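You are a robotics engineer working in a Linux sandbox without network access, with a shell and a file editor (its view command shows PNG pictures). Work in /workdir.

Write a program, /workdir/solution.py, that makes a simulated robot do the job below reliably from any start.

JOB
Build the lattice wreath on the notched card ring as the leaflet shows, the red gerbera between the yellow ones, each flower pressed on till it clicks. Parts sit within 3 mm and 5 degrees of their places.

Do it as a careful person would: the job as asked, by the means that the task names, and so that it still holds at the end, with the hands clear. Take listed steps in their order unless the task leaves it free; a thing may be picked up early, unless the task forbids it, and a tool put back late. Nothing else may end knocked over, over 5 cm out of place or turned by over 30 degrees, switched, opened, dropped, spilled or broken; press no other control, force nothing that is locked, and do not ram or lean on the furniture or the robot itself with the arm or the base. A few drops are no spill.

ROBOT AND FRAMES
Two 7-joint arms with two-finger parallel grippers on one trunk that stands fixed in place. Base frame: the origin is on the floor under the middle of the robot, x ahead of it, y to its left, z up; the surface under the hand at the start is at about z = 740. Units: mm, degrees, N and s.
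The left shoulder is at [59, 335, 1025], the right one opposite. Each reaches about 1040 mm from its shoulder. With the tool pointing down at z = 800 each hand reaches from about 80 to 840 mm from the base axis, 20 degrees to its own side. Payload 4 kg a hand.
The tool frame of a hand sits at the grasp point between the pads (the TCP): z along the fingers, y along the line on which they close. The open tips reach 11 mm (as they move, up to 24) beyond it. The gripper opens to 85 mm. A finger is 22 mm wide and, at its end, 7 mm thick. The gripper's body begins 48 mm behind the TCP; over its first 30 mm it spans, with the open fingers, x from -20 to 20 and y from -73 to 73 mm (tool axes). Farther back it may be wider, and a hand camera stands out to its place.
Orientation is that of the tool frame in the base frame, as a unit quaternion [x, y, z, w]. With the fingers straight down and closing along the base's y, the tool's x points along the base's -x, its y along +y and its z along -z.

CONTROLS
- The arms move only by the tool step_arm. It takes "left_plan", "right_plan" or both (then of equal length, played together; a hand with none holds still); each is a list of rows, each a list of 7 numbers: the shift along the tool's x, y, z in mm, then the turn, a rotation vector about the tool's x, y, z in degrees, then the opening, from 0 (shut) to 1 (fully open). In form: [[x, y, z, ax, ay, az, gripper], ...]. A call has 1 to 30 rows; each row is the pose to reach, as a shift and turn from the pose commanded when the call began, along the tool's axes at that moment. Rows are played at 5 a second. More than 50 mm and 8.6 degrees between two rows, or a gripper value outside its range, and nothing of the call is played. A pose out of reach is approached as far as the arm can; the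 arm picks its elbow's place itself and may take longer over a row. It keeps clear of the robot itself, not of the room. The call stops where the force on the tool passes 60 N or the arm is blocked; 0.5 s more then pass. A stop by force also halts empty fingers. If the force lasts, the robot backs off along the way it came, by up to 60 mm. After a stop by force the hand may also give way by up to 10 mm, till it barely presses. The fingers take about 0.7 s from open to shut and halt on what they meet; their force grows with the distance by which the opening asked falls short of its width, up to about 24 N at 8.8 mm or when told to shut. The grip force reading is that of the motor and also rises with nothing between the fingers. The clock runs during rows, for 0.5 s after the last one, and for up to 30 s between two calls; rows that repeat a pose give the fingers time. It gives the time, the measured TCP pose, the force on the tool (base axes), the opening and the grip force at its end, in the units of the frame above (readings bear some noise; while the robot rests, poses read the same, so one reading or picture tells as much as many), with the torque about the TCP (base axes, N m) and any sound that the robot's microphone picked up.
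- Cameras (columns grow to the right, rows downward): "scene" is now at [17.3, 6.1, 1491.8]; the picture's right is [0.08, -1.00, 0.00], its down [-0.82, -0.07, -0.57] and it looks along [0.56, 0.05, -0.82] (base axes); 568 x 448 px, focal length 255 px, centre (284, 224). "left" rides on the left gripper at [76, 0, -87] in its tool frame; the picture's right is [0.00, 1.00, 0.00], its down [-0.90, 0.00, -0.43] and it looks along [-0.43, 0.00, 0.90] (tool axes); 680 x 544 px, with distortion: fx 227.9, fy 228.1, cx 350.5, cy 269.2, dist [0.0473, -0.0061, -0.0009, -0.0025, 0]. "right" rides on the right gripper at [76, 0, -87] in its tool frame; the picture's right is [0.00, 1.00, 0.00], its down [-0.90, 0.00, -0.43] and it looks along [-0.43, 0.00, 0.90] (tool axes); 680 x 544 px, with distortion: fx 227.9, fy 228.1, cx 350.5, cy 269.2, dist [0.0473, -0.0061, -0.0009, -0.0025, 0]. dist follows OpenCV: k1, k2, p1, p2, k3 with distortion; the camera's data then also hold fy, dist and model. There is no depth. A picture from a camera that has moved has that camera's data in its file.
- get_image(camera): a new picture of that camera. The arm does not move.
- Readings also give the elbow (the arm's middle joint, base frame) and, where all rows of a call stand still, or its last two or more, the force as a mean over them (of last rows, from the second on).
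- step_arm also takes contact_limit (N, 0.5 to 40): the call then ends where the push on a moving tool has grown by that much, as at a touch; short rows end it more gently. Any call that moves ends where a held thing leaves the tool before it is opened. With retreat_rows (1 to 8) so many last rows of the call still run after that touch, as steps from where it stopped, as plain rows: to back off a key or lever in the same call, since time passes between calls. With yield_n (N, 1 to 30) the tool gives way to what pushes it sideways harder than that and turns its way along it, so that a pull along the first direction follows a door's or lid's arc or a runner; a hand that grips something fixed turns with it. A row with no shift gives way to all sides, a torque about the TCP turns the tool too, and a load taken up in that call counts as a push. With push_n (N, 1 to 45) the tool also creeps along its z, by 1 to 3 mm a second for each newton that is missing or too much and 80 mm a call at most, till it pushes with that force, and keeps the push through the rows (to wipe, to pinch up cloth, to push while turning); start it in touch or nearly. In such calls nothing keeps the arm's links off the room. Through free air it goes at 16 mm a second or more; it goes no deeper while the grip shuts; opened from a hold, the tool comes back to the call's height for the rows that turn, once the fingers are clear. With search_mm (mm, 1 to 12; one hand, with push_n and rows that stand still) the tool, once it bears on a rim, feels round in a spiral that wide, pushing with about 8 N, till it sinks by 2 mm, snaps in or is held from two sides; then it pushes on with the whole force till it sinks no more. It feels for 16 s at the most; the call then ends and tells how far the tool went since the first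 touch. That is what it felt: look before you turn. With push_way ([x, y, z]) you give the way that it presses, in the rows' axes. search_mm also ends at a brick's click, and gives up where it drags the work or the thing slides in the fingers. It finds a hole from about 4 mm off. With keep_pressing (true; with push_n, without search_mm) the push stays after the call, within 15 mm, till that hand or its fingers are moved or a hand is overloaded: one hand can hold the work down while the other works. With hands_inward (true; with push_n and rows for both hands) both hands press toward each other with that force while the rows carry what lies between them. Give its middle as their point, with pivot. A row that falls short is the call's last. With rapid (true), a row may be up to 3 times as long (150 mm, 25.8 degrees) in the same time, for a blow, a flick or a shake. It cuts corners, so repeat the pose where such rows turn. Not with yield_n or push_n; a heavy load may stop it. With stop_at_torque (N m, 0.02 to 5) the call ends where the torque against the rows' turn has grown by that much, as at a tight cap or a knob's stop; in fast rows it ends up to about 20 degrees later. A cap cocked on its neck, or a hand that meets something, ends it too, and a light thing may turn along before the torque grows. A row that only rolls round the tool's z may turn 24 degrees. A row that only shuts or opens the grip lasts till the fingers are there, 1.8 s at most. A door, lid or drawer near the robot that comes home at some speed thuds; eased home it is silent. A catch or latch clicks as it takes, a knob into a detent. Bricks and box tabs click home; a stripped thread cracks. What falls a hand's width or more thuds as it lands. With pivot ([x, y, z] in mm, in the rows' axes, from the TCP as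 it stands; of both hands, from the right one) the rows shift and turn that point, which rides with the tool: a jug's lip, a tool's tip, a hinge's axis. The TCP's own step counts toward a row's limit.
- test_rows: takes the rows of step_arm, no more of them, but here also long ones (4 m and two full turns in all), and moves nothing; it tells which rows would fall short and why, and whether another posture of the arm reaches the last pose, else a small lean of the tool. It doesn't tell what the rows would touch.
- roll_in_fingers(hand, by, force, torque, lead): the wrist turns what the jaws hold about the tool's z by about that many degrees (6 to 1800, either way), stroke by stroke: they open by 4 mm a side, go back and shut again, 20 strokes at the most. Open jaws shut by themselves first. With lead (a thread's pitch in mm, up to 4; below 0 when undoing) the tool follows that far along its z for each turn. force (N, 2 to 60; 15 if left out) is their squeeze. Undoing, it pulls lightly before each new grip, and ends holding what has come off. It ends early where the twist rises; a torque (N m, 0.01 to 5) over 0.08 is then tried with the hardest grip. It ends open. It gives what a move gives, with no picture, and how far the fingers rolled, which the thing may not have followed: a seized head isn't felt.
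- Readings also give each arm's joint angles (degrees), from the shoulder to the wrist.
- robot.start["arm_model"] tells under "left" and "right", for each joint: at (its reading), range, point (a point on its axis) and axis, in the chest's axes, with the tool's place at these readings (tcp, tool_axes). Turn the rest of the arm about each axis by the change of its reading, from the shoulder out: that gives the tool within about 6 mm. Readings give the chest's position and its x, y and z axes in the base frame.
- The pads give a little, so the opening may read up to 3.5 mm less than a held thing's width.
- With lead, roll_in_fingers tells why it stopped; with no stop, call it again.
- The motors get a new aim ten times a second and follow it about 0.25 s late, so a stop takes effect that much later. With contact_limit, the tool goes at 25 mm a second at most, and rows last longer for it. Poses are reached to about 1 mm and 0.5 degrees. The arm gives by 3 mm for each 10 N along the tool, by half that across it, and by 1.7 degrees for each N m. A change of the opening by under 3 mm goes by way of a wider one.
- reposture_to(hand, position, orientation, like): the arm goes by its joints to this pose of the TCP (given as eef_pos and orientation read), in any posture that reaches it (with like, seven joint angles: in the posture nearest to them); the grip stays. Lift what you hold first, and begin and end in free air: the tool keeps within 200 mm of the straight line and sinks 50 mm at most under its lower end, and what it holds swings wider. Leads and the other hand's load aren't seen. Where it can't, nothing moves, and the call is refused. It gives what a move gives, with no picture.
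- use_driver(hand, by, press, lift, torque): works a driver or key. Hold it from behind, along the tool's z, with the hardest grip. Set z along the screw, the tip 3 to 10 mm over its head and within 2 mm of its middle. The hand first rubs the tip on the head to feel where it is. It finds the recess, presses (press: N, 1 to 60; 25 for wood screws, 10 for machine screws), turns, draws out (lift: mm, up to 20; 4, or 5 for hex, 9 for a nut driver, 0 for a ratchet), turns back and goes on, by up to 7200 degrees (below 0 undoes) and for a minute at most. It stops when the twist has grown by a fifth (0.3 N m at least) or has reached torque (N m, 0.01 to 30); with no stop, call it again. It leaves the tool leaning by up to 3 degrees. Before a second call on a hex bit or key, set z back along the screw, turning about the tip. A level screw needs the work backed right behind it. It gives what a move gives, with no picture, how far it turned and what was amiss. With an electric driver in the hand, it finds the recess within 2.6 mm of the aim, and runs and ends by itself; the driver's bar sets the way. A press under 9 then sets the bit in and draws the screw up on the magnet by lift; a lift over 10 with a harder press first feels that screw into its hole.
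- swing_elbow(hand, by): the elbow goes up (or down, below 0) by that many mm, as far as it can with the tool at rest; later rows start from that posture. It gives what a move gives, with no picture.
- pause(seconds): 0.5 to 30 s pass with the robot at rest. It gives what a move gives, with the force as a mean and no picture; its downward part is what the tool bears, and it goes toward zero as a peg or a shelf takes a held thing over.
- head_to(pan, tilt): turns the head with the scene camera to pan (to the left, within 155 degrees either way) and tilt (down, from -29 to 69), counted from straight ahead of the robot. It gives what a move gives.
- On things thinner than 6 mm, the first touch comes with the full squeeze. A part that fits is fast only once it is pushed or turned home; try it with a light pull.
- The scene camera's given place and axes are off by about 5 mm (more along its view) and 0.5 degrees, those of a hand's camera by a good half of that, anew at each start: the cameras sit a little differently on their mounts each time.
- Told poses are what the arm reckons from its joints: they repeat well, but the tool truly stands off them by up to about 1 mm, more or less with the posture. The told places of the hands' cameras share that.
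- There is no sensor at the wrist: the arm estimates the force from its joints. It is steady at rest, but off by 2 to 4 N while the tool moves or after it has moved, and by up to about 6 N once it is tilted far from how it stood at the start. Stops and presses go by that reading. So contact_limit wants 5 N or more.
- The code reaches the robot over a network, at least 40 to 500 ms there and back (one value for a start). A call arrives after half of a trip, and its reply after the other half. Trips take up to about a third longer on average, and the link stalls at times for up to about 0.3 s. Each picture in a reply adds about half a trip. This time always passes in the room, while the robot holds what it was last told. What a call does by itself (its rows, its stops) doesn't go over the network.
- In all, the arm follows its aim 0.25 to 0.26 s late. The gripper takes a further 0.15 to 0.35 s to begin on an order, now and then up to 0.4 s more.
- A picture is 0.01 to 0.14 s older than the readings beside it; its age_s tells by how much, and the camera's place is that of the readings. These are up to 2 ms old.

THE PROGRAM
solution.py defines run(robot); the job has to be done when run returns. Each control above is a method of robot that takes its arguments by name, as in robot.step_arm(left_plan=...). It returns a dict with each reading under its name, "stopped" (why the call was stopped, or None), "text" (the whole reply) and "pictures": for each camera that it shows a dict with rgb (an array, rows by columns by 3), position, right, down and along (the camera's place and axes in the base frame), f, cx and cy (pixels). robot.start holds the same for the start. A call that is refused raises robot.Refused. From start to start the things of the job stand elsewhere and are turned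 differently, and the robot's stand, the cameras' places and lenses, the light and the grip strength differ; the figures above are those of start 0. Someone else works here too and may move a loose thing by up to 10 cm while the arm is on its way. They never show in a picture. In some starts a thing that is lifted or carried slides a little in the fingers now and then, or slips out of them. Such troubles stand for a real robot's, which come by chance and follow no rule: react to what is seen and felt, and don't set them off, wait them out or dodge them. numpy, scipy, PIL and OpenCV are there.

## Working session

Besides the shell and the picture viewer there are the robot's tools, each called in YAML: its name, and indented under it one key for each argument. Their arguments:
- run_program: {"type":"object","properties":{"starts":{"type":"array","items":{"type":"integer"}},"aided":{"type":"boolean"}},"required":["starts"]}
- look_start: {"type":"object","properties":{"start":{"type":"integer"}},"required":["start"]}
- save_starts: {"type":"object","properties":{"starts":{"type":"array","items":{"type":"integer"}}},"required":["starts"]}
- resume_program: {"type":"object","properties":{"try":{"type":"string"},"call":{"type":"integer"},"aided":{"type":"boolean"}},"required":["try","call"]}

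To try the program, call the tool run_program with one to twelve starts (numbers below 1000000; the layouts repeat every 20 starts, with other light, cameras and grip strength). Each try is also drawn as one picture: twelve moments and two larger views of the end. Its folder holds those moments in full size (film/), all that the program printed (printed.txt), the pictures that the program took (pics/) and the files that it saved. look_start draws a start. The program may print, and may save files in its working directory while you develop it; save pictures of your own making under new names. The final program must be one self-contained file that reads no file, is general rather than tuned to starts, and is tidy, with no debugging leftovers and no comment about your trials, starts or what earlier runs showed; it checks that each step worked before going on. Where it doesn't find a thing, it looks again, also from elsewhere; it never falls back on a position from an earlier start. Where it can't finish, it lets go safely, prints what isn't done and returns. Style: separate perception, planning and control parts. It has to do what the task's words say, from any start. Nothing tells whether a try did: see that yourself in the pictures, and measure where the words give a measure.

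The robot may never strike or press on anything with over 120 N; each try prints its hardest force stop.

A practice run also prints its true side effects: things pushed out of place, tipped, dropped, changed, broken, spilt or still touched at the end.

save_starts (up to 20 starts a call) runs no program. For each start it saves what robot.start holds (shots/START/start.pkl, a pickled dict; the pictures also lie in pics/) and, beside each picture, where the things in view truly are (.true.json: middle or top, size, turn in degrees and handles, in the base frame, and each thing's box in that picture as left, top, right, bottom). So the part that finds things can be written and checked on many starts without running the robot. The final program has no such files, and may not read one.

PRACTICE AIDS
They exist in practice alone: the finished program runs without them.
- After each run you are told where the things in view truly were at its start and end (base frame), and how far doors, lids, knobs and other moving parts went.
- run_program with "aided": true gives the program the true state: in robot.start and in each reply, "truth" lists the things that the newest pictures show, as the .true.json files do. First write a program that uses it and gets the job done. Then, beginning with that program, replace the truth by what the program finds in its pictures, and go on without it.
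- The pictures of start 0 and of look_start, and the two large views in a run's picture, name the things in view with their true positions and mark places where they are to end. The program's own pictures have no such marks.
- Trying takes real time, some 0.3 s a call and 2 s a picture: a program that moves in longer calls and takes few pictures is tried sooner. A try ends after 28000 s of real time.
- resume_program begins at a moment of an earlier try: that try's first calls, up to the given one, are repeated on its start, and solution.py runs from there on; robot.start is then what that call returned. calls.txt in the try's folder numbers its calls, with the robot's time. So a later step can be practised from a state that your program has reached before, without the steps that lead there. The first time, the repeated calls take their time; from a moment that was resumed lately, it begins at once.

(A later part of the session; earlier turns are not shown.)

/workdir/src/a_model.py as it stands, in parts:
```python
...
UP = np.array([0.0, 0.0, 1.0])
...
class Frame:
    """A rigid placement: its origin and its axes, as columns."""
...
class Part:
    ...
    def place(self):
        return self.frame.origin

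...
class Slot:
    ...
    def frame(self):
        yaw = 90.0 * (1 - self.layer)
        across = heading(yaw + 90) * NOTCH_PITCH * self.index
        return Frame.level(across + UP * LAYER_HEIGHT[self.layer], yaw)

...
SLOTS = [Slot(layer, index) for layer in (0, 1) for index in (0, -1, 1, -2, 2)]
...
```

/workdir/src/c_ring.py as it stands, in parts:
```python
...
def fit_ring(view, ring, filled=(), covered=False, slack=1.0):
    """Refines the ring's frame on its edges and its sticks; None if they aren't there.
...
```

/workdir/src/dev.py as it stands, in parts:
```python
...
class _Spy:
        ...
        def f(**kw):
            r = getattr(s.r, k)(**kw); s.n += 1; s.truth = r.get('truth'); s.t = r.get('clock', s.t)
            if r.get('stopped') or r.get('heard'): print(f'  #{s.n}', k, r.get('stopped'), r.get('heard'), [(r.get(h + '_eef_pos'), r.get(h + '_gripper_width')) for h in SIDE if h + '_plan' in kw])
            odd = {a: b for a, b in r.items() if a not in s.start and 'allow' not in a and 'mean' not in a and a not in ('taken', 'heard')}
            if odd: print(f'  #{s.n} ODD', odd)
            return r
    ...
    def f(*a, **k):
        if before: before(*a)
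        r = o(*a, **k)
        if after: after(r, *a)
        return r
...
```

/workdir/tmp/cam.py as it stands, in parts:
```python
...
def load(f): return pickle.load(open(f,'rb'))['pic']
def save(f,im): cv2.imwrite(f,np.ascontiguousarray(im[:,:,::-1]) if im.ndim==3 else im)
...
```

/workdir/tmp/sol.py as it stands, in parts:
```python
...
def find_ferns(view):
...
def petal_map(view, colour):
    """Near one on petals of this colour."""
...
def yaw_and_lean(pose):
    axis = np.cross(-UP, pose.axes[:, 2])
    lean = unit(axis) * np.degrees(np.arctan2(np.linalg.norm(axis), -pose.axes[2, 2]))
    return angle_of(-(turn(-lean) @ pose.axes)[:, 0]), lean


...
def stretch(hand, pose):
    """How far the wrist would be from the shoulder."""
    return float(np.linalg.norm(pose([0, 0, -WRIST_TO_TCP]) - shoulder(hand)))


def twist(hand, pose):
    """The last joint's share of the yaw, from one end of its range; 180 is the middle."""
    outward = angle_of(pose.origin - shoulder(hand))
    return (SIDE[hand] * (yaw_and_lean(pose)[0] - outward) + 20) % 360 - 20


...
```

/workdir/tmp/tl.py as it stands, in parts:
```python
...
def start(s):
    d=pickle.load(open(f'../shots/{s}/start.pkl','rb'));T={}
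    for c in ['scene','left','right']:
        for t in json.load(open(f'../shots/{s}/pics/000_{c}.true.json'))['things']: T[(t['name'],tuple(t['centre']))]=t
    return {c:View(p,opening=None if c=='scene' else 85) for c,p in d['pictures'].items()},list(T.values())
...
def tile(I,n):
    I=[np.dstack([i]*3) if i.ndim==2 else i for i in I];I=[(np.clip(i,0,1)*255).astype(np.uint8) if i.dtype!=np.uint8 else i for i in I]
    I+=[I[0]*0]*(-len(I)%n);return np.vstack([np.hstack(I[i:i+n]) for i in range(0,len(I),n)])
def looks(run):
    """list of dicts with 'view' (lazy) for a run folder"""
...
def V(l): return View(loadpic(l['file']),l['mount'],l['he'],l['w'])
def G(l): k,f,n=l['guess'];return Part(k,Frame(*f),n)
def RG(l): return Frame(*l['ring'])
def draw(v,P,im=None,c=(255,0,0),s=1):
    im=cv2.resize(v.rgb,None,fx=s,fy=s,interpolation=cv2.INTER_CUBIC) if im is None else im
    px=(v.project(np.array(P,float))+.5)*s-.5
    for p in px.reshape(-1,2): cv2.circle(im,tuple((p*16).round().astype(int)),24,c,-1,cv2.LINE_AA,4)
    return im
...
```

```bash
cd /workdir; cat > pr.sh <<'EOF'
#!/bin/bash
# short form of a run's log
grep -v "ODD {'stopped" /workdir/runs/$1/printed.txt | sed -e "s/the force on the tool changed by as much as was asked; the commanded pose now lies on the row's line, as far along as the tool got/FORCE/" -e 's/  */ /g' -e 's/step_arm //' | cut -c1-230
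EOF
chmod +x pr.sh; ./pr.sh 009_start0 | grep -v picked
```

```text
 #8 stopped in row 8 (left hand): FORCE None [([394.3, 48.6, 764.4], 0.0)]
 #18 mount left [ 0.52 1.2 5.1 -0.16 0.27 0.2 ] he 0.42
#18 t=28.9 done the set-up of the left hand; ring [397.56 50.19] -0.01 true-est [-0.56 -0.19 0. ] yaw -90.0 tilt 0
 #23 stopped in row 8 (right hand): FORCE None [([396.8, 49.5, 764.6], 0.0)]
 #33 mount right [-0.06 3.34 -4.31 0.19 -0.11 -0.03] he 0.62
#33 t=56.6 done the set-up of the right hand; ring [397.14 50.06] 0.13 true-est [-0.14 -0.06 0. ] yaw -90.0 tilt 0
 #39 seen right long [ 366.3 -127.97 757.46] yaw 1.4 tilt 0.1 L 264.5 true-est [-1.3 0.97 -0.46] yaw 1.0 tilt 0
 #47 release long in hand [-19.85 0. 18.66] w 6.8 off aim [0.3 0.07 0.32] yaw 90.2 tilt 0.2 tw 140 q7 45.4 true-est [-0.36 -0.4 -0.97] yaw -90.0 tilt 1
#51 t=88.0 done a long stick; ring [397.59 50.56] 0.12 true-est [-0.59 -0.56 0. ] yaw -90.0 tilt 0
 #55 seen right long [ 366.72 -155.82 758.15] yaw 1.4 tilt 0.1 L 264.4 true-est [-0.72 0.82 -1.15] yaw 1.0 tilt 0
 #63 release long in hand [-19.28 0. 19.04] w 6.8 off aim [ 0.26 -0.09 0.37] yaw 90.4 tilt 0.2 tw 137 q7 52.6 true-est [ 0.31 -0.42 -1.05] yaw -90.0 tilt 1
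#67 t=112.1 done a long stick; ring [397.85 50.74] 0.17 true-est [-0.85 -0.74 0. ] yaw -90.0 tilt 0
 #71 seen right long [ 366.85 -182.96 758.23] yaw 1.5 tilt 0.3 L 263.9 true-est [ 0.15 -0.04 -1.23] yaw 1.0 tilt 0
 #79 release long in hand [-20.18 0. 19.06] w 6.8 off aim [ 0.36 -0.04 0.84] yaw 90.0 tilt 0.1 tw 143 q7 47.3 true-est [-0.37 -0.54 -1.51] yaw 90.0 tilt 0
#83 t=135.4 done a long stick; ring [397.6 50.56] 0.04 true-est [ 0.4 -0.56 0. ] yaw -90.0 tilt 0
 #87 seen right short [ 635.48 -183.26 743.86] yaw -68.9 tilt 0.1 L 226.8 true-est [-0.48 0.26 -0.86] yaw 111.0 tilt 0
 #93 seen right fern [ 642.87 -133.91 751.28] yaw -169.2 tilt 7.5 L 0.0 true-est [ 0. 0.61 -0.68] yaw -169.0 tilt 7
 #99 release fern in hand [-1.03 -0. 25.8 ] w 16.0 off aim [ 0.32 0.3 -0.03] yaw 134.9 tilt 0.2 tw 40 q7 145.2 true-est [-0.03 0.18 -0.86] yaw 135.0 tilt 2
 #105 seen right short [ 634.95 -182.7 746.65] yaw -68.9 tilt 0.1 L 224.0 true-est [ 0.05 -0.3 -3.65] yaw 111.0 tilt 0
 #113 release short in hand [-20.42 0. 19.52] w 6.8 off aim [0.42 0.14 1.73] yaw 90.0 tilt 0.2 tw 134 q7 54.9 true-est [ 0.04 -0.38 -3.46] yaw 90.0 tilt 0
#117 t=183.2 done a short stick; ring [398.12 50.87] 0.06 true-est [-0.12 -0.87 0. ] yaw -90.0 tilt 0
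 #121 seen right short [ 369.7 -292.08 757.02] yaw 1.4 tilt 0.0 L 225.5 true-est [-0.7 0.08 -0.02] yaw 1.0 tilt 0
 #129 release short in hand [-20.2 0. 18.87] w 6.8 off aim [ 0.02 0.43 -0.19] yaw 89.9 tilt 0.2 tw 147 q7 46.2 true-est [-0.42 -1. -0.51] yaw 90.0 tilt 0
#133 t=206.5 done a short stick; ring [398.09 50.2 ] 0.01 true-est [-0.09 -0.2 0. ] yaw -90.0 tilt 0
 #137 seen right long [ 367.57 -211.24 756.55] yaw 1.5 tilt 0.2 L 265.1 true-est [-0.57 0.24 0.45] yaw 1.0 tilt 0
 #145 release long in hand [-20.22 0. 19.82] w 6.8 off aim [-0.44 -0.13 0.22] yaw 0.2 tilt 0.1 tw 227 q7 -18.1 true-est [ 0.01 -0.52 0.03] yaw 0.0 tilt 0
#149 t=229.0 done a long stick; ring [398.57 50.59] 0.14 true-est [-0.57 -0.59 0. ] yaw -90.0 tilt 0
 #153 seen right long [ 367.84 -238.08 758. ] yaw 1.5 tilt 0.3 L 264.2 true-est [ 0.16 0.08 -1. ] yaw 1.0 tilt 0
 #161 release long in hand [-20.21 0. 19.55] w 6.8 off aim [ 0.37 -0.04 0.21] yaw 0.1 tilt 0.2 tw 224 q7 -11.0 true-est [ 0.01 -0.8 -0.84] yaw 0.0 tilt 0
#165 t=249.4 done a long stick; ring [398.75 50.2 ] 0.09 true-est [-0.75 -0.2 0. ] yaw -90.0 tilt 0
 #169 seen right long [ 368.91 -265.58 757.82] yaw 1.5 tilt 0.3 L 263.4 true-est [-0.91 -0.42 -0.82] yaw 1.0 tilt 0
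 #177 release long in hand [-21.03 0. 18.98] w 6.8 off aim [ 0.41 -0.35 0.14] yaw 0.0 tilt 0.0 tw 229 q7 -19.5 true-est [ 0.17 -0.2 -0.84] yaw 0.0 tilt 0
#181 t=271.5 done a long stick; ring [398.33 50.38] 0.16 true-est [-0.33 -0.38 0. ] yaw -90.0 tilt 0
 #185 seen right short [ 371.16 -346.94 756.51] yaw 1.4 tilt 0.0 L 226.0 true-est [-1.16 -0.06 0.49] yaw 1.0 tilt 0
 #193 release short in hand [-20.94 0. 19.48] w 6.8 off aim [-0.29 0.07 -0.68] yaw 0.2 tilt 0.0 tw 221 q7 -1.8 true-est [-0.26 -0.82 -0.01] yaw 0.0 tilt 0
#197 t=292.9 done a short stick; ring [398.45 50.59] 0.18 true-est [-0.45 -0.59 0. ] yaw -90.0 tilt 0
 #201 seen right short [ 441.59 -473.27 744.04] yaw -13.8 tilt 0.0 L 226.2 true-est [-0.59 0.27 -1.04] yaw 166.0 tilt 0
 #209 release short in hand [-19.68 0. 20.39] w 6.8 off aim [ 0.58 0.67 -0.26] yaw -0.0 tilt 0.2 tw 232 q7 -21.8 true-est [ 0.12 -0.48 -0.44] yaw 180.0 tilt 0
#213 t=318.4 done a short stick; ring [398.6 50.84] 0.19 true-est [-0.6 -0.84 0. ] yaw -90.0 tilt 0
 #246 release plait in hand [ -1.17 129.35 26.11] w 33.2 off aim [-0.16 -0.07 -0.19] yaw -0.1 tilt 0.3 tw 263 q7 -52.5 true-est [ 0.02 -0.71 -0.72] yaw -90.0 tilt 0
#249 t=359.3 done the plait; ring [398.64 50.29] 0.18 true-est [-0.64 -0.29 0. ] yaw -90.0 tilt 0
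 #254 seen right fern [ 613.51 -379.35 742.43] yaw 134.8 tilt 0.0 L 0.0 true-est [ 0.22 0.32 -2.93] yaw 135.0 tilt 0
 #262 release fern in hand [ 1.95 -0.27 25.35] w 16.0 off aim [0.27 0.63 0.73] yaw 92.1 tilt 0.2 tw 124 q7 57.8 true-est [-0.06 -2.07 -2.66] yaw 93.0 tilt 0
#266 t=386.8 done a fern; ring [398.73 50.54] 0.23 true-est [ 0.27 -0.54 0. ] yaw -90.0 tilt 0
 #274 seen left fern [601.72 98.72 741.12] yaw 90.2 tilt 0.0 L 0.0 true-est [-0.52 -0.21 -1.62] yaw 90.0 tilt 0
 #283 release fern in hand [-0.06 -0.02 25.67] w 16.0 off aim [ 0.23 -0.12 0.02] yaw -105.8 tilt 0.2 tw 118 q7 68.6 true-est [-0.13 -0.34 -0.87] yaw -106.0 tilt 0
#287 t=423.9 done a fern; ring [399.17 50.29] 0.16 true-est [-0.17 -0.29 0. ] yaw -90.0 tilt 0
 #291 seen left fern [667.57 45.93 742.26] yaw -87.0 tilt 0.0 L 0.0 true-est [-1. -0.5 -2.76] yaw -87.0 tilt 0
 #299 release fern in hand [ 0.42 -0.04 25.73] w 16.0 off aim [-0.16 -0.47 0.06] yaw 178.3 tilt 0.3 tw 47 q7 127.3 true-est [ 0.36 0.48 -1.9 ] yaw 178.0 tilt 0
#303 t=446.0 done a fern; ring [400.39 49.73] 0.38 true-est [-1.39 0.27 0. ] yaw -90.0 tilt 0
Trouble with a fern: it isn't where it was seen
Trouble with a fern: it isn't where it was seen
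Trouble with a fern: it isn't where it was seen
Trouble with a fern: it isn't where it was seen
 #356 seen right fern [ 679.01 -301.31 741.83] yaw 153.0 tilt 1.5 L 0.0 true-est [-0.49 0.16 -1.11] yaw 153.0 tilt 0
 #364 release fern in hand [ 0.76 -0.15 26.17] w 16.0 off aim [ 0.13 -0.34 -0.06] yaw 16.8 tilt 0.2 tw 224 q7 -25.2 true-est [ 0.45 -1.43 -1.11] yaw 16.0 tilt 1
#368 t=547.2 done a fern; ring [399.77 50.26] 0.43 true-est [-0.77 -0.26 0. ] yaw -90.0 tilt 0
 #375 seen left yellow [391.11 368.63 735.87] yaw 0.0 tilt 0.0 L 0.0 
 #383 stopped in row 5 (left hand): FORCE None [([525.3, 26.0, 817.0], 54.3)]
Trouble with a yellow flower: it didn't click
 #385 release yellow in hand [-5.75 0.11 28.01] w 54.3 off aim [ 0.39 -0.03 -0.33] yaw -74.9 tilt 0.2 tw 99 q7 125.6 
 #393 seen left yellow [393.81 369.3 735.61] yaw 0.0 tilt 0.0 L 0.0 
 #401 stopped in row 5 (left hand): FORCE None [([522.2, 23.4, 816.3], 54.7)]
Trouble with a yellow flower: it didn't click
 #403 release yellow in hand [-10.69 -0.11 27.89] w 54.7 off aim [-0.31 -0.2 -0.08] yaw -0.3 tilt 0.3 tw 174 q7 68.4 
 #411 seen left yellow [392.25 371.04 736.17] yaw 0.0 tilt 0.0 L 0.0 
 #419 stopped in row 5 (left hand): FORCE None [([523.1, 24.6, 817.6], 54.0)]
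Trouble with a yellow flower: it didn't click
 #421 release yellow in hand [-8.51 -0.07 28.02] w 54.0 off aim [ 0.25 0.16 -0.04] yaw -29.9 tilt 0.2 tw 144 q7 93.3 
 #429 seen left yellow [393.46 374.29 736.38] yaw 0.0 tilt 0.0 L 0.0 
 #437 stopped in row 5 (left hand): FORCE None [([526.1, 26.7, 818.0], 54.7)]
Trouble with a yellow flower: it didn't click
 #439 release yellow in hand [-4.96 -0.02 28.12] w 54.7 off aim [-0.06 0.41 -0.24] yaw -59.9 tilt 0.3 tw 113 q7 118.2 
 #447 seen left yellow [396.49 375.61 736.09] yaw 0.0 tilt 0.0 L 0.0 
 #455 stopped in row 5 (left hand): FORCE None [([524.1, 24.9, 817.2], 54.0)]
Trouble with a yellow flower: it didn't click
 #457 release yellow in hand [-7.85 0.04 27.81] w 54.0 off aim [-0.29 0.79 -0.45] yaw -30.3 tilt 0.1 tw 143 q7 94.7 
 #465 seen left yellow [397.53 377.41 736.55] yaw 0.0 tilt 0.0 L 0.0 
 #473 stopped in row 5 (left hand): FORCE None [([524.8, 25.6, 818.2], 54.0)]
Trouble with a yellow flower: it didn't click
 #475 release yellow in hand [-7.36 -0.19 28.43] w 54.0 off aim [-0.43 -0.11 -0.01] yaw -30.1 tilt 0.4 tw 143 q7 95.5 
 #483 seen left yellow [398.8 380.57 735.63] yaw 0.0 tilt 0.0 L 0.0 
 #491 stopped in row 5 (left hand): FORCE None [([523.2, 23.1, 816.7], 54.7)]
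Trouble with a yellow flower: it didn't click
 #493 release yellow in hand [-9.84 0.25 27.99] w 54.7 off aim [-0.5 0.23 -0.09] yaw -0.1 tilt 0.3 tw 172 q7 71.4 
Stopped, as a yellow flower failed 7 times. Not in place: 5 flowers.
 
```

View /workdir/runs/009_start0/film.png

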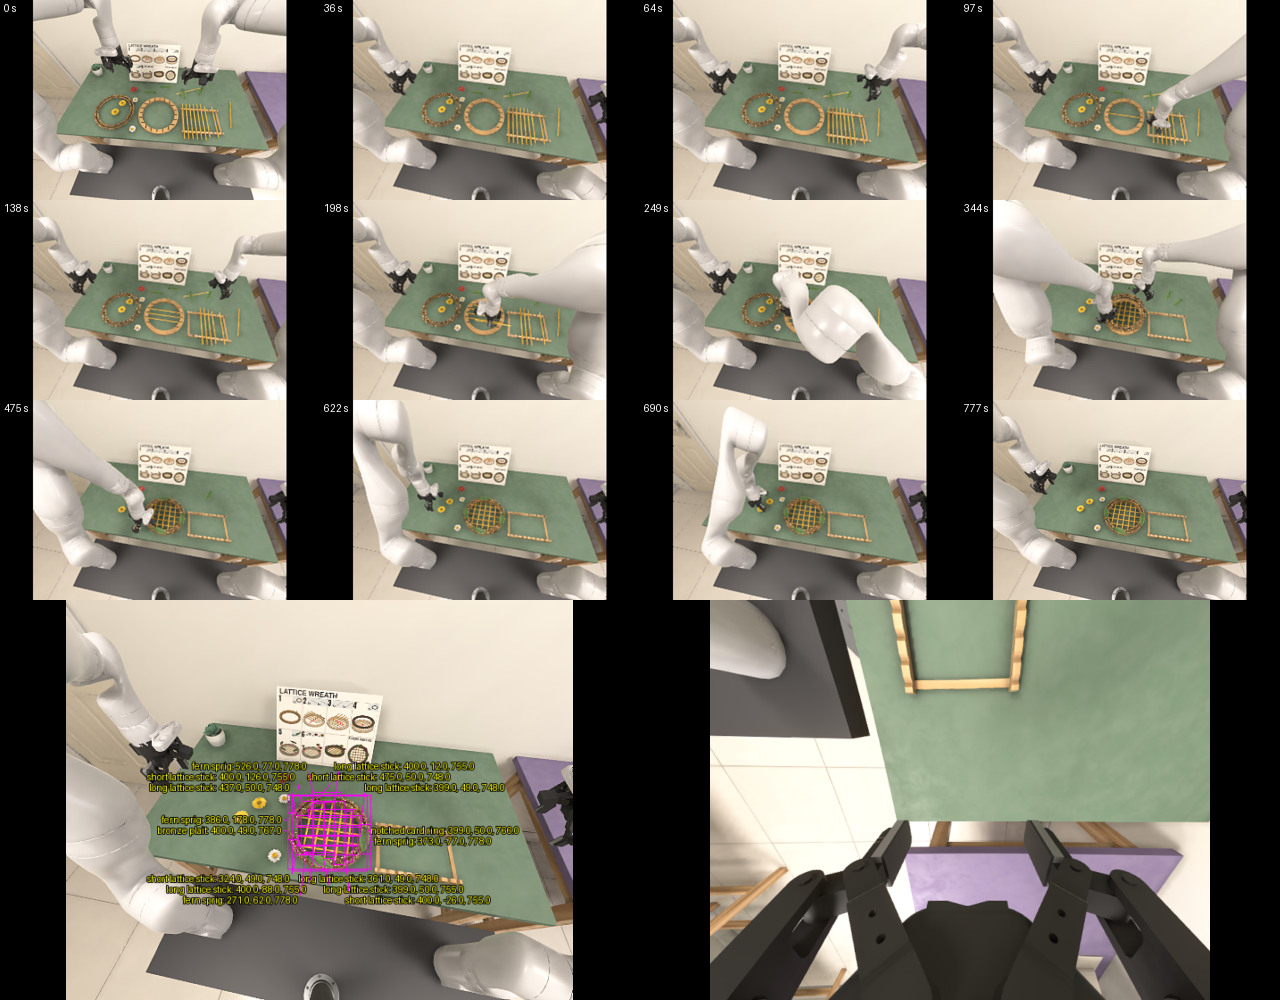

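```bash
cd /workdir; ./pr.sh 009_start19 | grep -v -e picked -e "done a" | awk 'NR<50' | sed 's/off aim.*tw/tw/'; cd tmp; cat > t1.py <<'EOF'
from tl import *
L=looks('009_start0');ims=[]
for n in (373,375,381,399):
    v=V(L[n]);ims.append(cv2.resize(v.rgb[80:420,130:570],None,fx=2,fy=2,interpolation=cv2.INTER_CUBIC))
save('o.png',tile(ims,2))
EOF
python t1.py
```

```text
 #8 stopped in row 8 (left hand): FORCE None [([445.5, -48.7, 763.8], 0.0)]
 #18 mount left [-0.36 1.47 -2.73 -0.15 -0.16 -0.12] he -0.18
#18 t=28.7 done the set-up of the left hand; ring [447.3 -50.01] 0.12 true-est [-0.3 0.01 0. ] yaw -90.0 tilt 0
 #23 stopped in row 8 (right hand): FORCE None [([445.0, -48.1, 763.9], 0.0)]
 #33 mount right [ 0.38 2.39 1.3 0.21 -0.09 -0.01] he -0.08
#33 t=56.1 done the set-up of the right hand; ring [447.46 -49.46] 0.05 true-est [-0.46 -0.54 0. ] yaw -90.0 tilt 0
 #40 seen right long [ 425.14 -233.59 758.1 ] yaw -3.9 tilt 0.1 L 263.2 true-est [-1.14 0.59 -1.1 ] yaw -4.0 tilt 0
 #48 release long in hand [-20.34 0. 19.48] w 6.8 tw 128 q7 20.7 true-est [-0.7 0.09 -0.76] yaw 90.0 tilt 0
 #56 seen right long [ 422.85 -260.91 758.03] yaw -3.8 tilt 0.0 L 263.7 true-est [-0.85 -0.09 -1.03] yaw -4.0 tilt 0
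 #64 release long in hand [-19.93 0. 19.61] w 6.8 tw 126 q7 22.1 true-est [-0.07 -0.85 -0.39] yaw 90.0 tilt 1
 #72 seen right long [ 420.89 -288.68 757.38] yaw -3.9 tilt 0.1 L 264.5 true-est [-0.89 -0.32 -0.38] yaw -4.0 tilt 0
 #80 release long in hand [-19.76 0. 19.14] w 6.8 tw 131 q7 8.4 true-est [-0.18 -0.85 -0.32] yaw 90.0 tilt 1
 #88 seen right short [ 709.02 -403.06 747.5 ] yaw -49.1 tilt 1.7 L 226.3 true-est [-1.02 -0.94 -0.5 ] yaw -49.0 tilt 13
 #97 release short in hand [-19.82 0. 18.9 ] w 7.3 tw 300 q7 -138.6 true-est [-0.09 -0.08 -0.23] yaw -90.0 tilt 13
 #105 seen right stick [ 396.6 -450.71 757.54] yaw -3.9 tilt 0.1 L 200.0 true-est [12.4 -0.29 -0.54] yaw -4.0 tilt 0
 #109 seen right short [ 409.74 -451.24 757.23] yaw -3.9 tilt 0.0 L 226.4 true-est [-0.74 0.24 -0.23] yaw -4.0 tilt 0
 #117 release short in hand [-19.95 0. 19.37] w 6.8 tw 134 q7 -7.4 true-est [-0.34 -0.68 -0.58] yaw 90.0 tilt 0
 #125 seen right long [ 419.33 -316.06 757.45] yaw -3.9 tilt 0.0 L 264.3 true-est [-1.33 0.06 -0.45] yaw -4.0 tilt 0
 #133 release long in hand [-19.96 0. 19.16] w 6.8 tw 215 q7 -69.2 true-est [-0.58 -0.72 -0.49] yaw 0.0 tilt 0
 #141 seen right long [ 417.5 -342.8 757.32] yaw -3.9 tilt 0.0 L 264.5 true-est [-1.5 -0.2 -0.32] yaw -4.0 tilt 0
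 #149 release long in hand [-20.19 0. 19.1 ] w 6.8 tw 211 q7 -66.9 true-est [-0.5 -0.85 -1.1 ] yaw 0.0 tilt 1
 #157 seen right long [ 415.89 -369.61 757.56] yaw -3.9 tilt 0.0 L 264.2 true-est [-0.89 0.61 -0.56] yaw -4.0 tilt 0
 #165 release long in hand [-20.53 0. 18.93] w 6.8 tw 218 q7 -70.3 true-est [-0.13 -0.79 -0.3 ] yaw 1.0 tilt 0
 #173 seen right stick [ 401.82 -477.18 757.87] yaw -3.8 tilt 0.0 L 213.1 true-est [ 5.18 0.18 -0.87] yaw -4.0 tilt 0
 #177 seen right short [ 408.62 -477.68 757.35] yaw -3.8 tilt 0.0 L 226.5 true-est [-1.62 0.68 -0.35] yaw -4.0 tilt 0
 #185 release short in hand [-20.68 0. 19.13] w 6.8 tw 206 q7 -65.1 true-est [-0.65 -0.91 -0.23] yaw 1.0 tilt 0
 #193 seen right short [ 393.54 -598.65 744.16] yaw 11.1 tilt 0.2 L 226.3 true-est [-0.54 0.65 -1.16] yaw 11.0 tilt 0
 #201 release short in hand [-19.73 0. 20.39] w 6.8 tw 221 q7 -73.6 true-est [-0.69 -1.2 -0.37] yaw 1.0 tilt 0
 #238 release plait in hand [ -2. 130.32 25.79] w 34.3 tw 223 q7 -32.8 true-est [-0.03 0.7 -1.52] yaw -89.0 tilt 0
#241 t=351.7 done the plait; ring [449. -49.61] 0.93 true-est [-1. -0.39 0. ] yaw -89.0 tilt 0
 #248 seen left fern [625.06 244.08 740.15] yaw 57.5 tilt 1.5 L 0.0 true-est [-0.97 -0.18 -1.87] yaw 57.0 tilt 0
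 #256 release fern in hand [-0.88 0.01 25.56] w 16.1 tw 125 q7 37.4 true-est [-0.71 -0.49 -0.92] yaw -105.0 tilt 1
 #262 ODD {'right hand out of reach, approached as far as the arm can': 'row 19 (row 19: joint 7 at its end (1 is at the shoulder); short by 12.0 mm and 3.0 degrees)'}
Trouble with a fern: out of reach
 #268 seen right fern [ 688.59 -397.77 742.28] yaw 33.2 tilt 1.5 L 0.0 true-est [-0.56 0.21 -1.56] yaw 33.0 tilt 0
 #276 release fern in hand [-0.21 -0.21 26.12] w 16.1 tw 114 q7 22.8 true-est [-1.05 -1.14 -1.2 ] yaw 93.0 tilt 1
 #285 seen right fern [703.1 -90.18 741.25] yaw -127.8 tilt 1.5 L 0.0 true-est [-0.57 0.03 -0.53] yaw -128.0 tilt 0
 #293 release fern in hand [ 0.03 0.1 26.14] w 16.1 tw 213 q7 -86.4 true-est [-0.55 -0.68 -0.08] yaw 17.0 tilt 2
 #313 seen right fern [ 572.77 -224.58 742.11] yaw -69.0 tilt 0.0 L 0.0 true-est [-0.44 -0.01 -2.61] yaw -69.0 tilt 0
 #322 release fern in hand [-0.19 -0.04 25.67] w 16.1 tw 22 q7 96.9 true-est [-0.04 0.21 -2.13] yaw 179.0 tilt 0
 #333 seen left yellow [366.72 257.91 741.98] yaw 0.0 tilt 0.0 L 0.0 
 #341 stopped in row 5 (left hand): FORCE snap [([577.4, -67.4, 812.2], 54.3)]
 #341 release yellow in hand [ 0.37 0.07 27.5 ] w 54.3 tw 91 q7 80.8 
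 #347 seen left red [483.06 287.09 741.06] yaw 0.0 tilt 0.0 L 0.0 
 #355 stopped in row 5 (left hand): FORCE snap [([542.3, -140.3, 811.5], 54.3)]
 #355 release red in hand [-0.22 0.08 28.12] w 54.3 tw 61 q7 108.3 
 #361 seen left yellow [563.3 159.49 740.98] yaw 0.0 tilt 0.0 L 0.0 
 #369 stopped in row 5 (left hand): FORCE snap [([471.0, -178.6, 811.7], 53.9)]
 #369 release yellow in hand [ 0.13 0.09 28. ] w 53.9 tw 31 q7 133.3 
```

View /workdir/tmp/o.png

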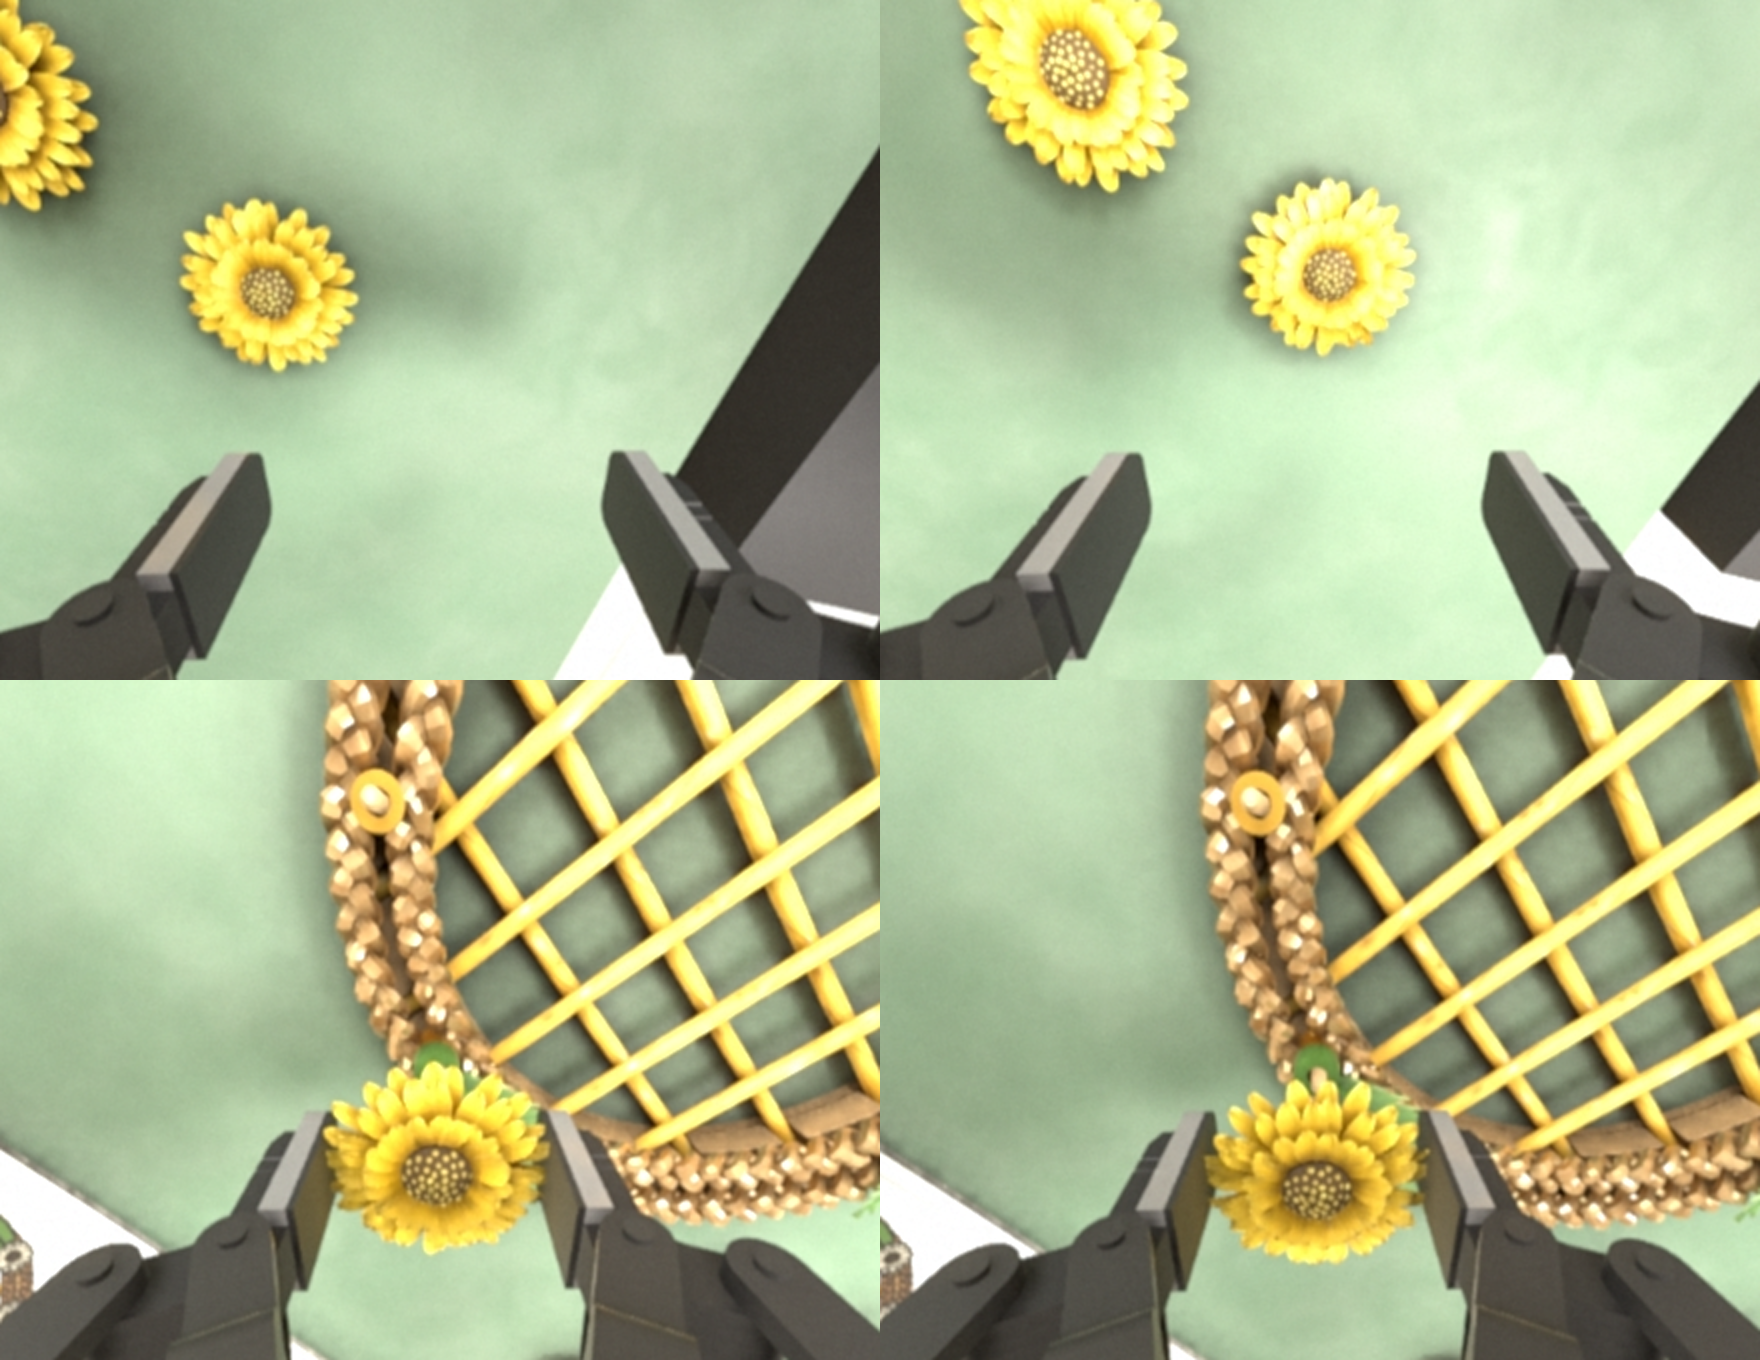

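```bash
cd /workdir; ./pr.sh 009_start19 | grep -v -e picked | tail -14| sed 's/off aim.*tw/tw/'; cd tmp; cat > t1.py <<'EOF'
from tl import *
L=looks('009_start0');ims=[]
for n in (373,375,381):
    v=V(L[n]);ims.append(cv2.resize(petal_map(v,'yellow')[140:400,200:440],None,fx=2,fy=2,interpolation=cv2.INTER_CUBIC))
save('o.png',tile(ims,3))
# ring position from every look that shows the lattice/ring: free z and tilt
for n,l in L.items():
    if not l['ring'] or n<34 or n>380: continue
    v=V(l);f=fit_ring(v,RG(l),SLOTS[:l['filled']],l['filled']==10,slack=1)
    if f and l['where'][-1]=='inspect': print(n,l['hand'],G(l).kind,f[0](UP*12)-RG(l)(UP*12),len(f[1].points),'age',json.load(open(l['file'][:-4]+'.json'))['age_s'],'yaw %.0f'%yaw_and_lean(v.tool)[0],v.tool.origin,v.tool.origin-l['aim'][0])
EOF
python t1.py
```

```text
 #361 seen left yellow [563.3 159.49 740.98] yaw 0.0 tilt 0.0 L 0.0 
 #369 stopped in row 5 (left hand): FORCE snap [([471.0, -178.6, 811.7], 53.9)]
 #369 release yellow in hand [ 0.13 0.09 28. ] w 53.9 tw 31 q7 133.3 
#371 t=573.8 done a yellow flower; ring [448.15 -50.31] 1.62 true-est [-0.15 0.31 0. ] yaw -89.0 tilt 0
 #383 seen left white [322.31 113.25 742.46] yaw 0.0 tilt 0.0 L 0.0 
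 #391 stopped in row 5 (left hand): FORCE snap [([387.8, 65.4, 814.6], 43.1)]
 #391 release white in hand [ 0.79 0.36 29.52] w 43.1 tw 98 q7 62.4 
#393 t=607.2 done a white flower; ring [448.76 -50.28] 1.72 true-est [ 0.24 -0.72 0. ] yaw -89.0 tilt 0
 #397 seen left white [705.27 15.65 742.84] yaw 0.0 tilt 0.0 L 0.0 
 #405 stopped in row 5 (left hand): FORCE snap [([331.0, 5.1, 815.7], 42.9)]
 #405 release white in hand [-0.21 0.27 30.56] w 42.9 tw 161 q7 11.1 
#407 t=628.5 done a white flower; ring [449.43 -50.41] 1.63 true-est [1.57 0.41 0. ] yaw -89.0 tilt 0
The wreath is built.
 
37 right long [ 0.21 -0.21 -0.48] 508 age 0.114 yaw 2 [400.36   7.81 924.65] [ 0.05  0.05 -0.34]
39 right long [ 0.33 -0.37 -0.63] 476 age 0.12 yaw 1 [ 403.3  -124.97  925.39] [-0.06 -0.21  0.31]
53 right long [ 0.13 -0.86 -0.19] 511 age 0.12 yaw 1 [401.64 -19.85 924.65] [ 0.67  0.02 -0.28]
55 right long [-0.22 -0.87 -0.32] 475 age 0.113 yaw 1 [ 404.07 -152.87  925.07] [ 0.14 -0.41  0.13]
69 right long [ 0.08 -0.39  0.14] 463 age 0.126 yaw -179 [321.99 -49.48 925.44] [ 0.64 -0.18  0.37]
71 right long [-0.14 -0.28 -0.01] 366 age 0.109 yaw -179 [ 324.18 -182.01  924.63] [ 0.01 -0.11 -0.25]
91 right fern [ 0.3  -0.39 -0.15] 71 age 0.109 yaw 12 [664.42 -42.69 825.11] [ 0.06 -0.12  0.07]
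119 right short [ 0.14 -0.52  0.27] 417 age 0.137 yaw -179 [ 324.03 -160.2   925.42] [ 0.39 -0.22  0.2 ]
121 right short [-0.26 -0.88 -0.09] 243 age 0.11 yaw -179 [ 326.7  -292.86  924.94] [ 0.32 -0.36 -0.1 ]
135 right long [ 0.48  0.46 -0.07] 451 age 0.114 yaw -178 [321.95 -77.26 924.58] [ 0.29 -0.15 -0.3 ]
137 right long [ 0.47 -0.29 -0.02] 367 age 0.13 yaw -179 [ 325.18 -210.21  924.43] [ 0.45 -0.59 -0.41]
151 right long [ 0.35 -0.09  0.14] 450 age 0.108 yaw -179 [ 322.96 -105.6   925.13] [ 0.66 -0.83  0.09]
153 right long [-0.2  -0.05  0.52] 339 age 0.114 yaw -179 [ 325.15 -237.7   925.04] [-0.   -0.46  0.09]
167 right long [-0.34  0.3   0.1 ] 447 age 0.138 yaw -179 [ 323.08 -132.24  925.16] [0.3  0.04 0.11]
169 right long [-0.3   0.28  0.59] 294 age 0.111 yaw -179 [ 326.17 -265.21  925.26] [ 0.35 -0.34  0.26]
183 right short [-0.06 -0.23  0.64] 362 age 0.118 yaw -179 [ 325.22 -215.8   924.68] [ 0.58 -0.23 -0.26]
185 right short [ 0.36 -1.01 -0.14] 135 age 0.134 yaw -179 [ 328.08 -349.19  925.21] [ 0.58 -1.1   0.14]
201 right stick [-0.31 -1.17  0.79] 88 age 0.13 yaw 166 [ 405.53 -461.23  925.27] [ 0.31 -0.35  0.13]
272 left fern [0.55 0.23 1.29] 220 age 0.12 yaw -90 [518.37  58.83 824.53] [ 0.58  0.14 -0.37]
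274 left fern [ 0.85 -0.11  1.35] 138 age 0.136 yaw -90 [601.56  59.02 825.14] [1.05 0.21 0.08]
289 left fern [-0.04  0.24  1.36] 156 age 0.136 yaw 90 [588.62  85.98 824.85] [ 0.79 -0.45  0.07]
307 left fern [-0.45  0.21  1.36] 148 age 0.114 yaw 78 [274.77 173.3  824.77] [ 0.42 -0.3  -0.22]
309 left fern [-0.51  0.07  1.33] 155 age 0.13 yaw 78 [261.19 156.35 824.73] [ 0.96 -0.26 -0.24]
314 left fern [-0.2   0.91  1.66] 240 age 0.122 yaw -90 [478.31 -12.87 825.14] [0.95 0.43 0.07]
316 left fern [-0.4   0.28  1.62] 177 age 0.128 yaw -90 [560.71 -13.12 824.79] [ 0.79  0.1  -0.1 ]
321 left fern [-0.25  0.23  1.39] 147 age 0.114 yaw 78 [275.87 175.53 824.69] [ 0.27  0.09 -0.3 ]
323 left fern [-0.33  0.03  1.36] 154 age 0.12 yaw 78 [262.44 157.89 824.88] [ 0.93 -0.46 -0.13]
335 left fern [-0.42  0.08  1.29] 146 age 0.117 yaw 78 [276.18 174.75 824.58] [ 0.81 -0.29 -0.28]
337 left fern [-0.46  0.34  1.56] 153 age 0.134 yaw 78 [261.63 158.05 824.99] [0.64 0.11 0.03]
```

View /workdir/tmp/o.png

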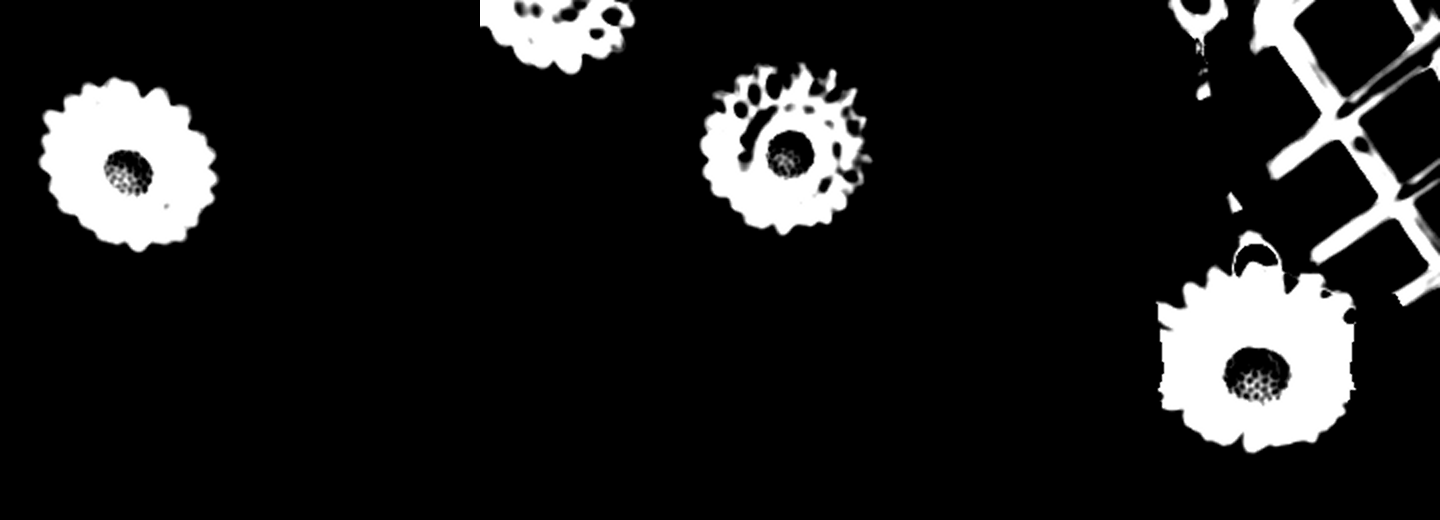

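```bash
cd /workdir/tmp; cat > t1.py <<'EOF'
from tl import *
d=pickle.load(open('../shots/0/start.pkl','rb'));m=d['arm_model']['right'];print(m if not isinstance(m,dict) else {k:(v if k!='joints' else [(j['range'],j['point'],j['axis']) for j in v]) for k,v in m.items()})
L=looks('009_start19')
for n in (258,261,264,266,268):
    if n in L: l=L[n];a=Frame(*l['aim']);print(n,l['hand'],l['where'][-1],a.origin,twist(l['hand'],a),stretch(l['hand'],a))
L=looks('009_start0');ims=[]
for n,l in L.items():
    if 249<n<356 and l['where'][-1]=='overviews':
        v=V(l);im=v.rgb.copy();F=find_ferns(v);print(n,[(f.place[:2].round(),round(f.frame.yaw)) for f in F])
        for f in F: im=draw(v,np.linspace(*f.ends,6),im); im=draw(v,[f.place],im,c=(0,0,255))
        ims.append(im[:400])
save('o.png',tile(ims[:9],3))
EOF
python t1.py
```

```text
{'at': [-0.34, 20.11, -38.03, 86.36, 12.62, 77.7, 141.39], 'range': [[-175.0, 175.0], [-126.0, 126.0], [-175.0, 175.0], [2.0, 145.0], [-175.0, 175.0], [-117.0, 117.0], [-175.0, 175.0]], 'point': [[60.0, -330.0, -128.4], [60.0, -335.4, 0.0], [132.3, -342.2, 197.6], [200.9, -337.6, 396.5], [356.4, -205.3, 353.9], [437.2, -140.5, 331.6], [437.6, -140.4, 164.1]], 'axis': [[0.0, 0.0, 1.0], [0.0059, 1.0, 0.0], [-0.3438, 0.002, -0.9391], [-0.5738, 0.7911, 0.2118], [-0.7637, -0.6103, 0.2107], [-0.6246, 0.781, -0.0019], [-0.0031, 0.0, 1.0]], 'slides': [False, False, False, False, False, False, False], 'tcp': [438.1, -140.4, 22.1], 'tool_axes': [[-1.0, -0.0008, -0.0031], [-0.0008, 1.0, 0.0], [0.0031, 0.0, -1.0]]}
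264 right overviews [ 706.   -126.14  990.46] 107.7382533418502 703.1705159589724
266 right inspect [ 612.22 -341.6   824.33] 149.36633636858602 563.809160955826
268 right inspect [ 653.8  -413.2   825.07] 142.50859443783355 609.8458033534033
269 [(array([600.,  99.]), 90), (array([670.,  46.]), -90), (array([525.,  36.]), 90)]
305 [(array([404., -85.]), 180), (array([524.,  37.]), 90), (array([252., 117.]), -102)]
311 [(array([560.,  27.]), 90), (array([287., 107.]), -108)]
319 [(array([406., -83.]), 180), (array([526.,  37.]), 90), (array([253., 119.]), -102)]
325 [(array([557.,  28.]), 90), (array([287., 108.]), -108)]
328 [(array([542.,  33.]), 90), (array([420., -89.]), 180), (array([272., 111.]), -108)]
331 []
333 [(array([405., -84.]), 180), (array([525.,  36.]), 90), (array([253., 119.]), -102)]
339 [(array([557.,  28.]), 90), (array([290., 108.]), -108)]
342 [(array([542.,  33.]), 90), (array([419., -89.]), 180), (array([272., 111.]), -108)]
345 []
347 [(array([403., -86.]), 180), (array([256., 116.]), -108), (array([528.,  36.]), 96)]
349 []
352 [(array([ 679., -299.]), 156)]
```

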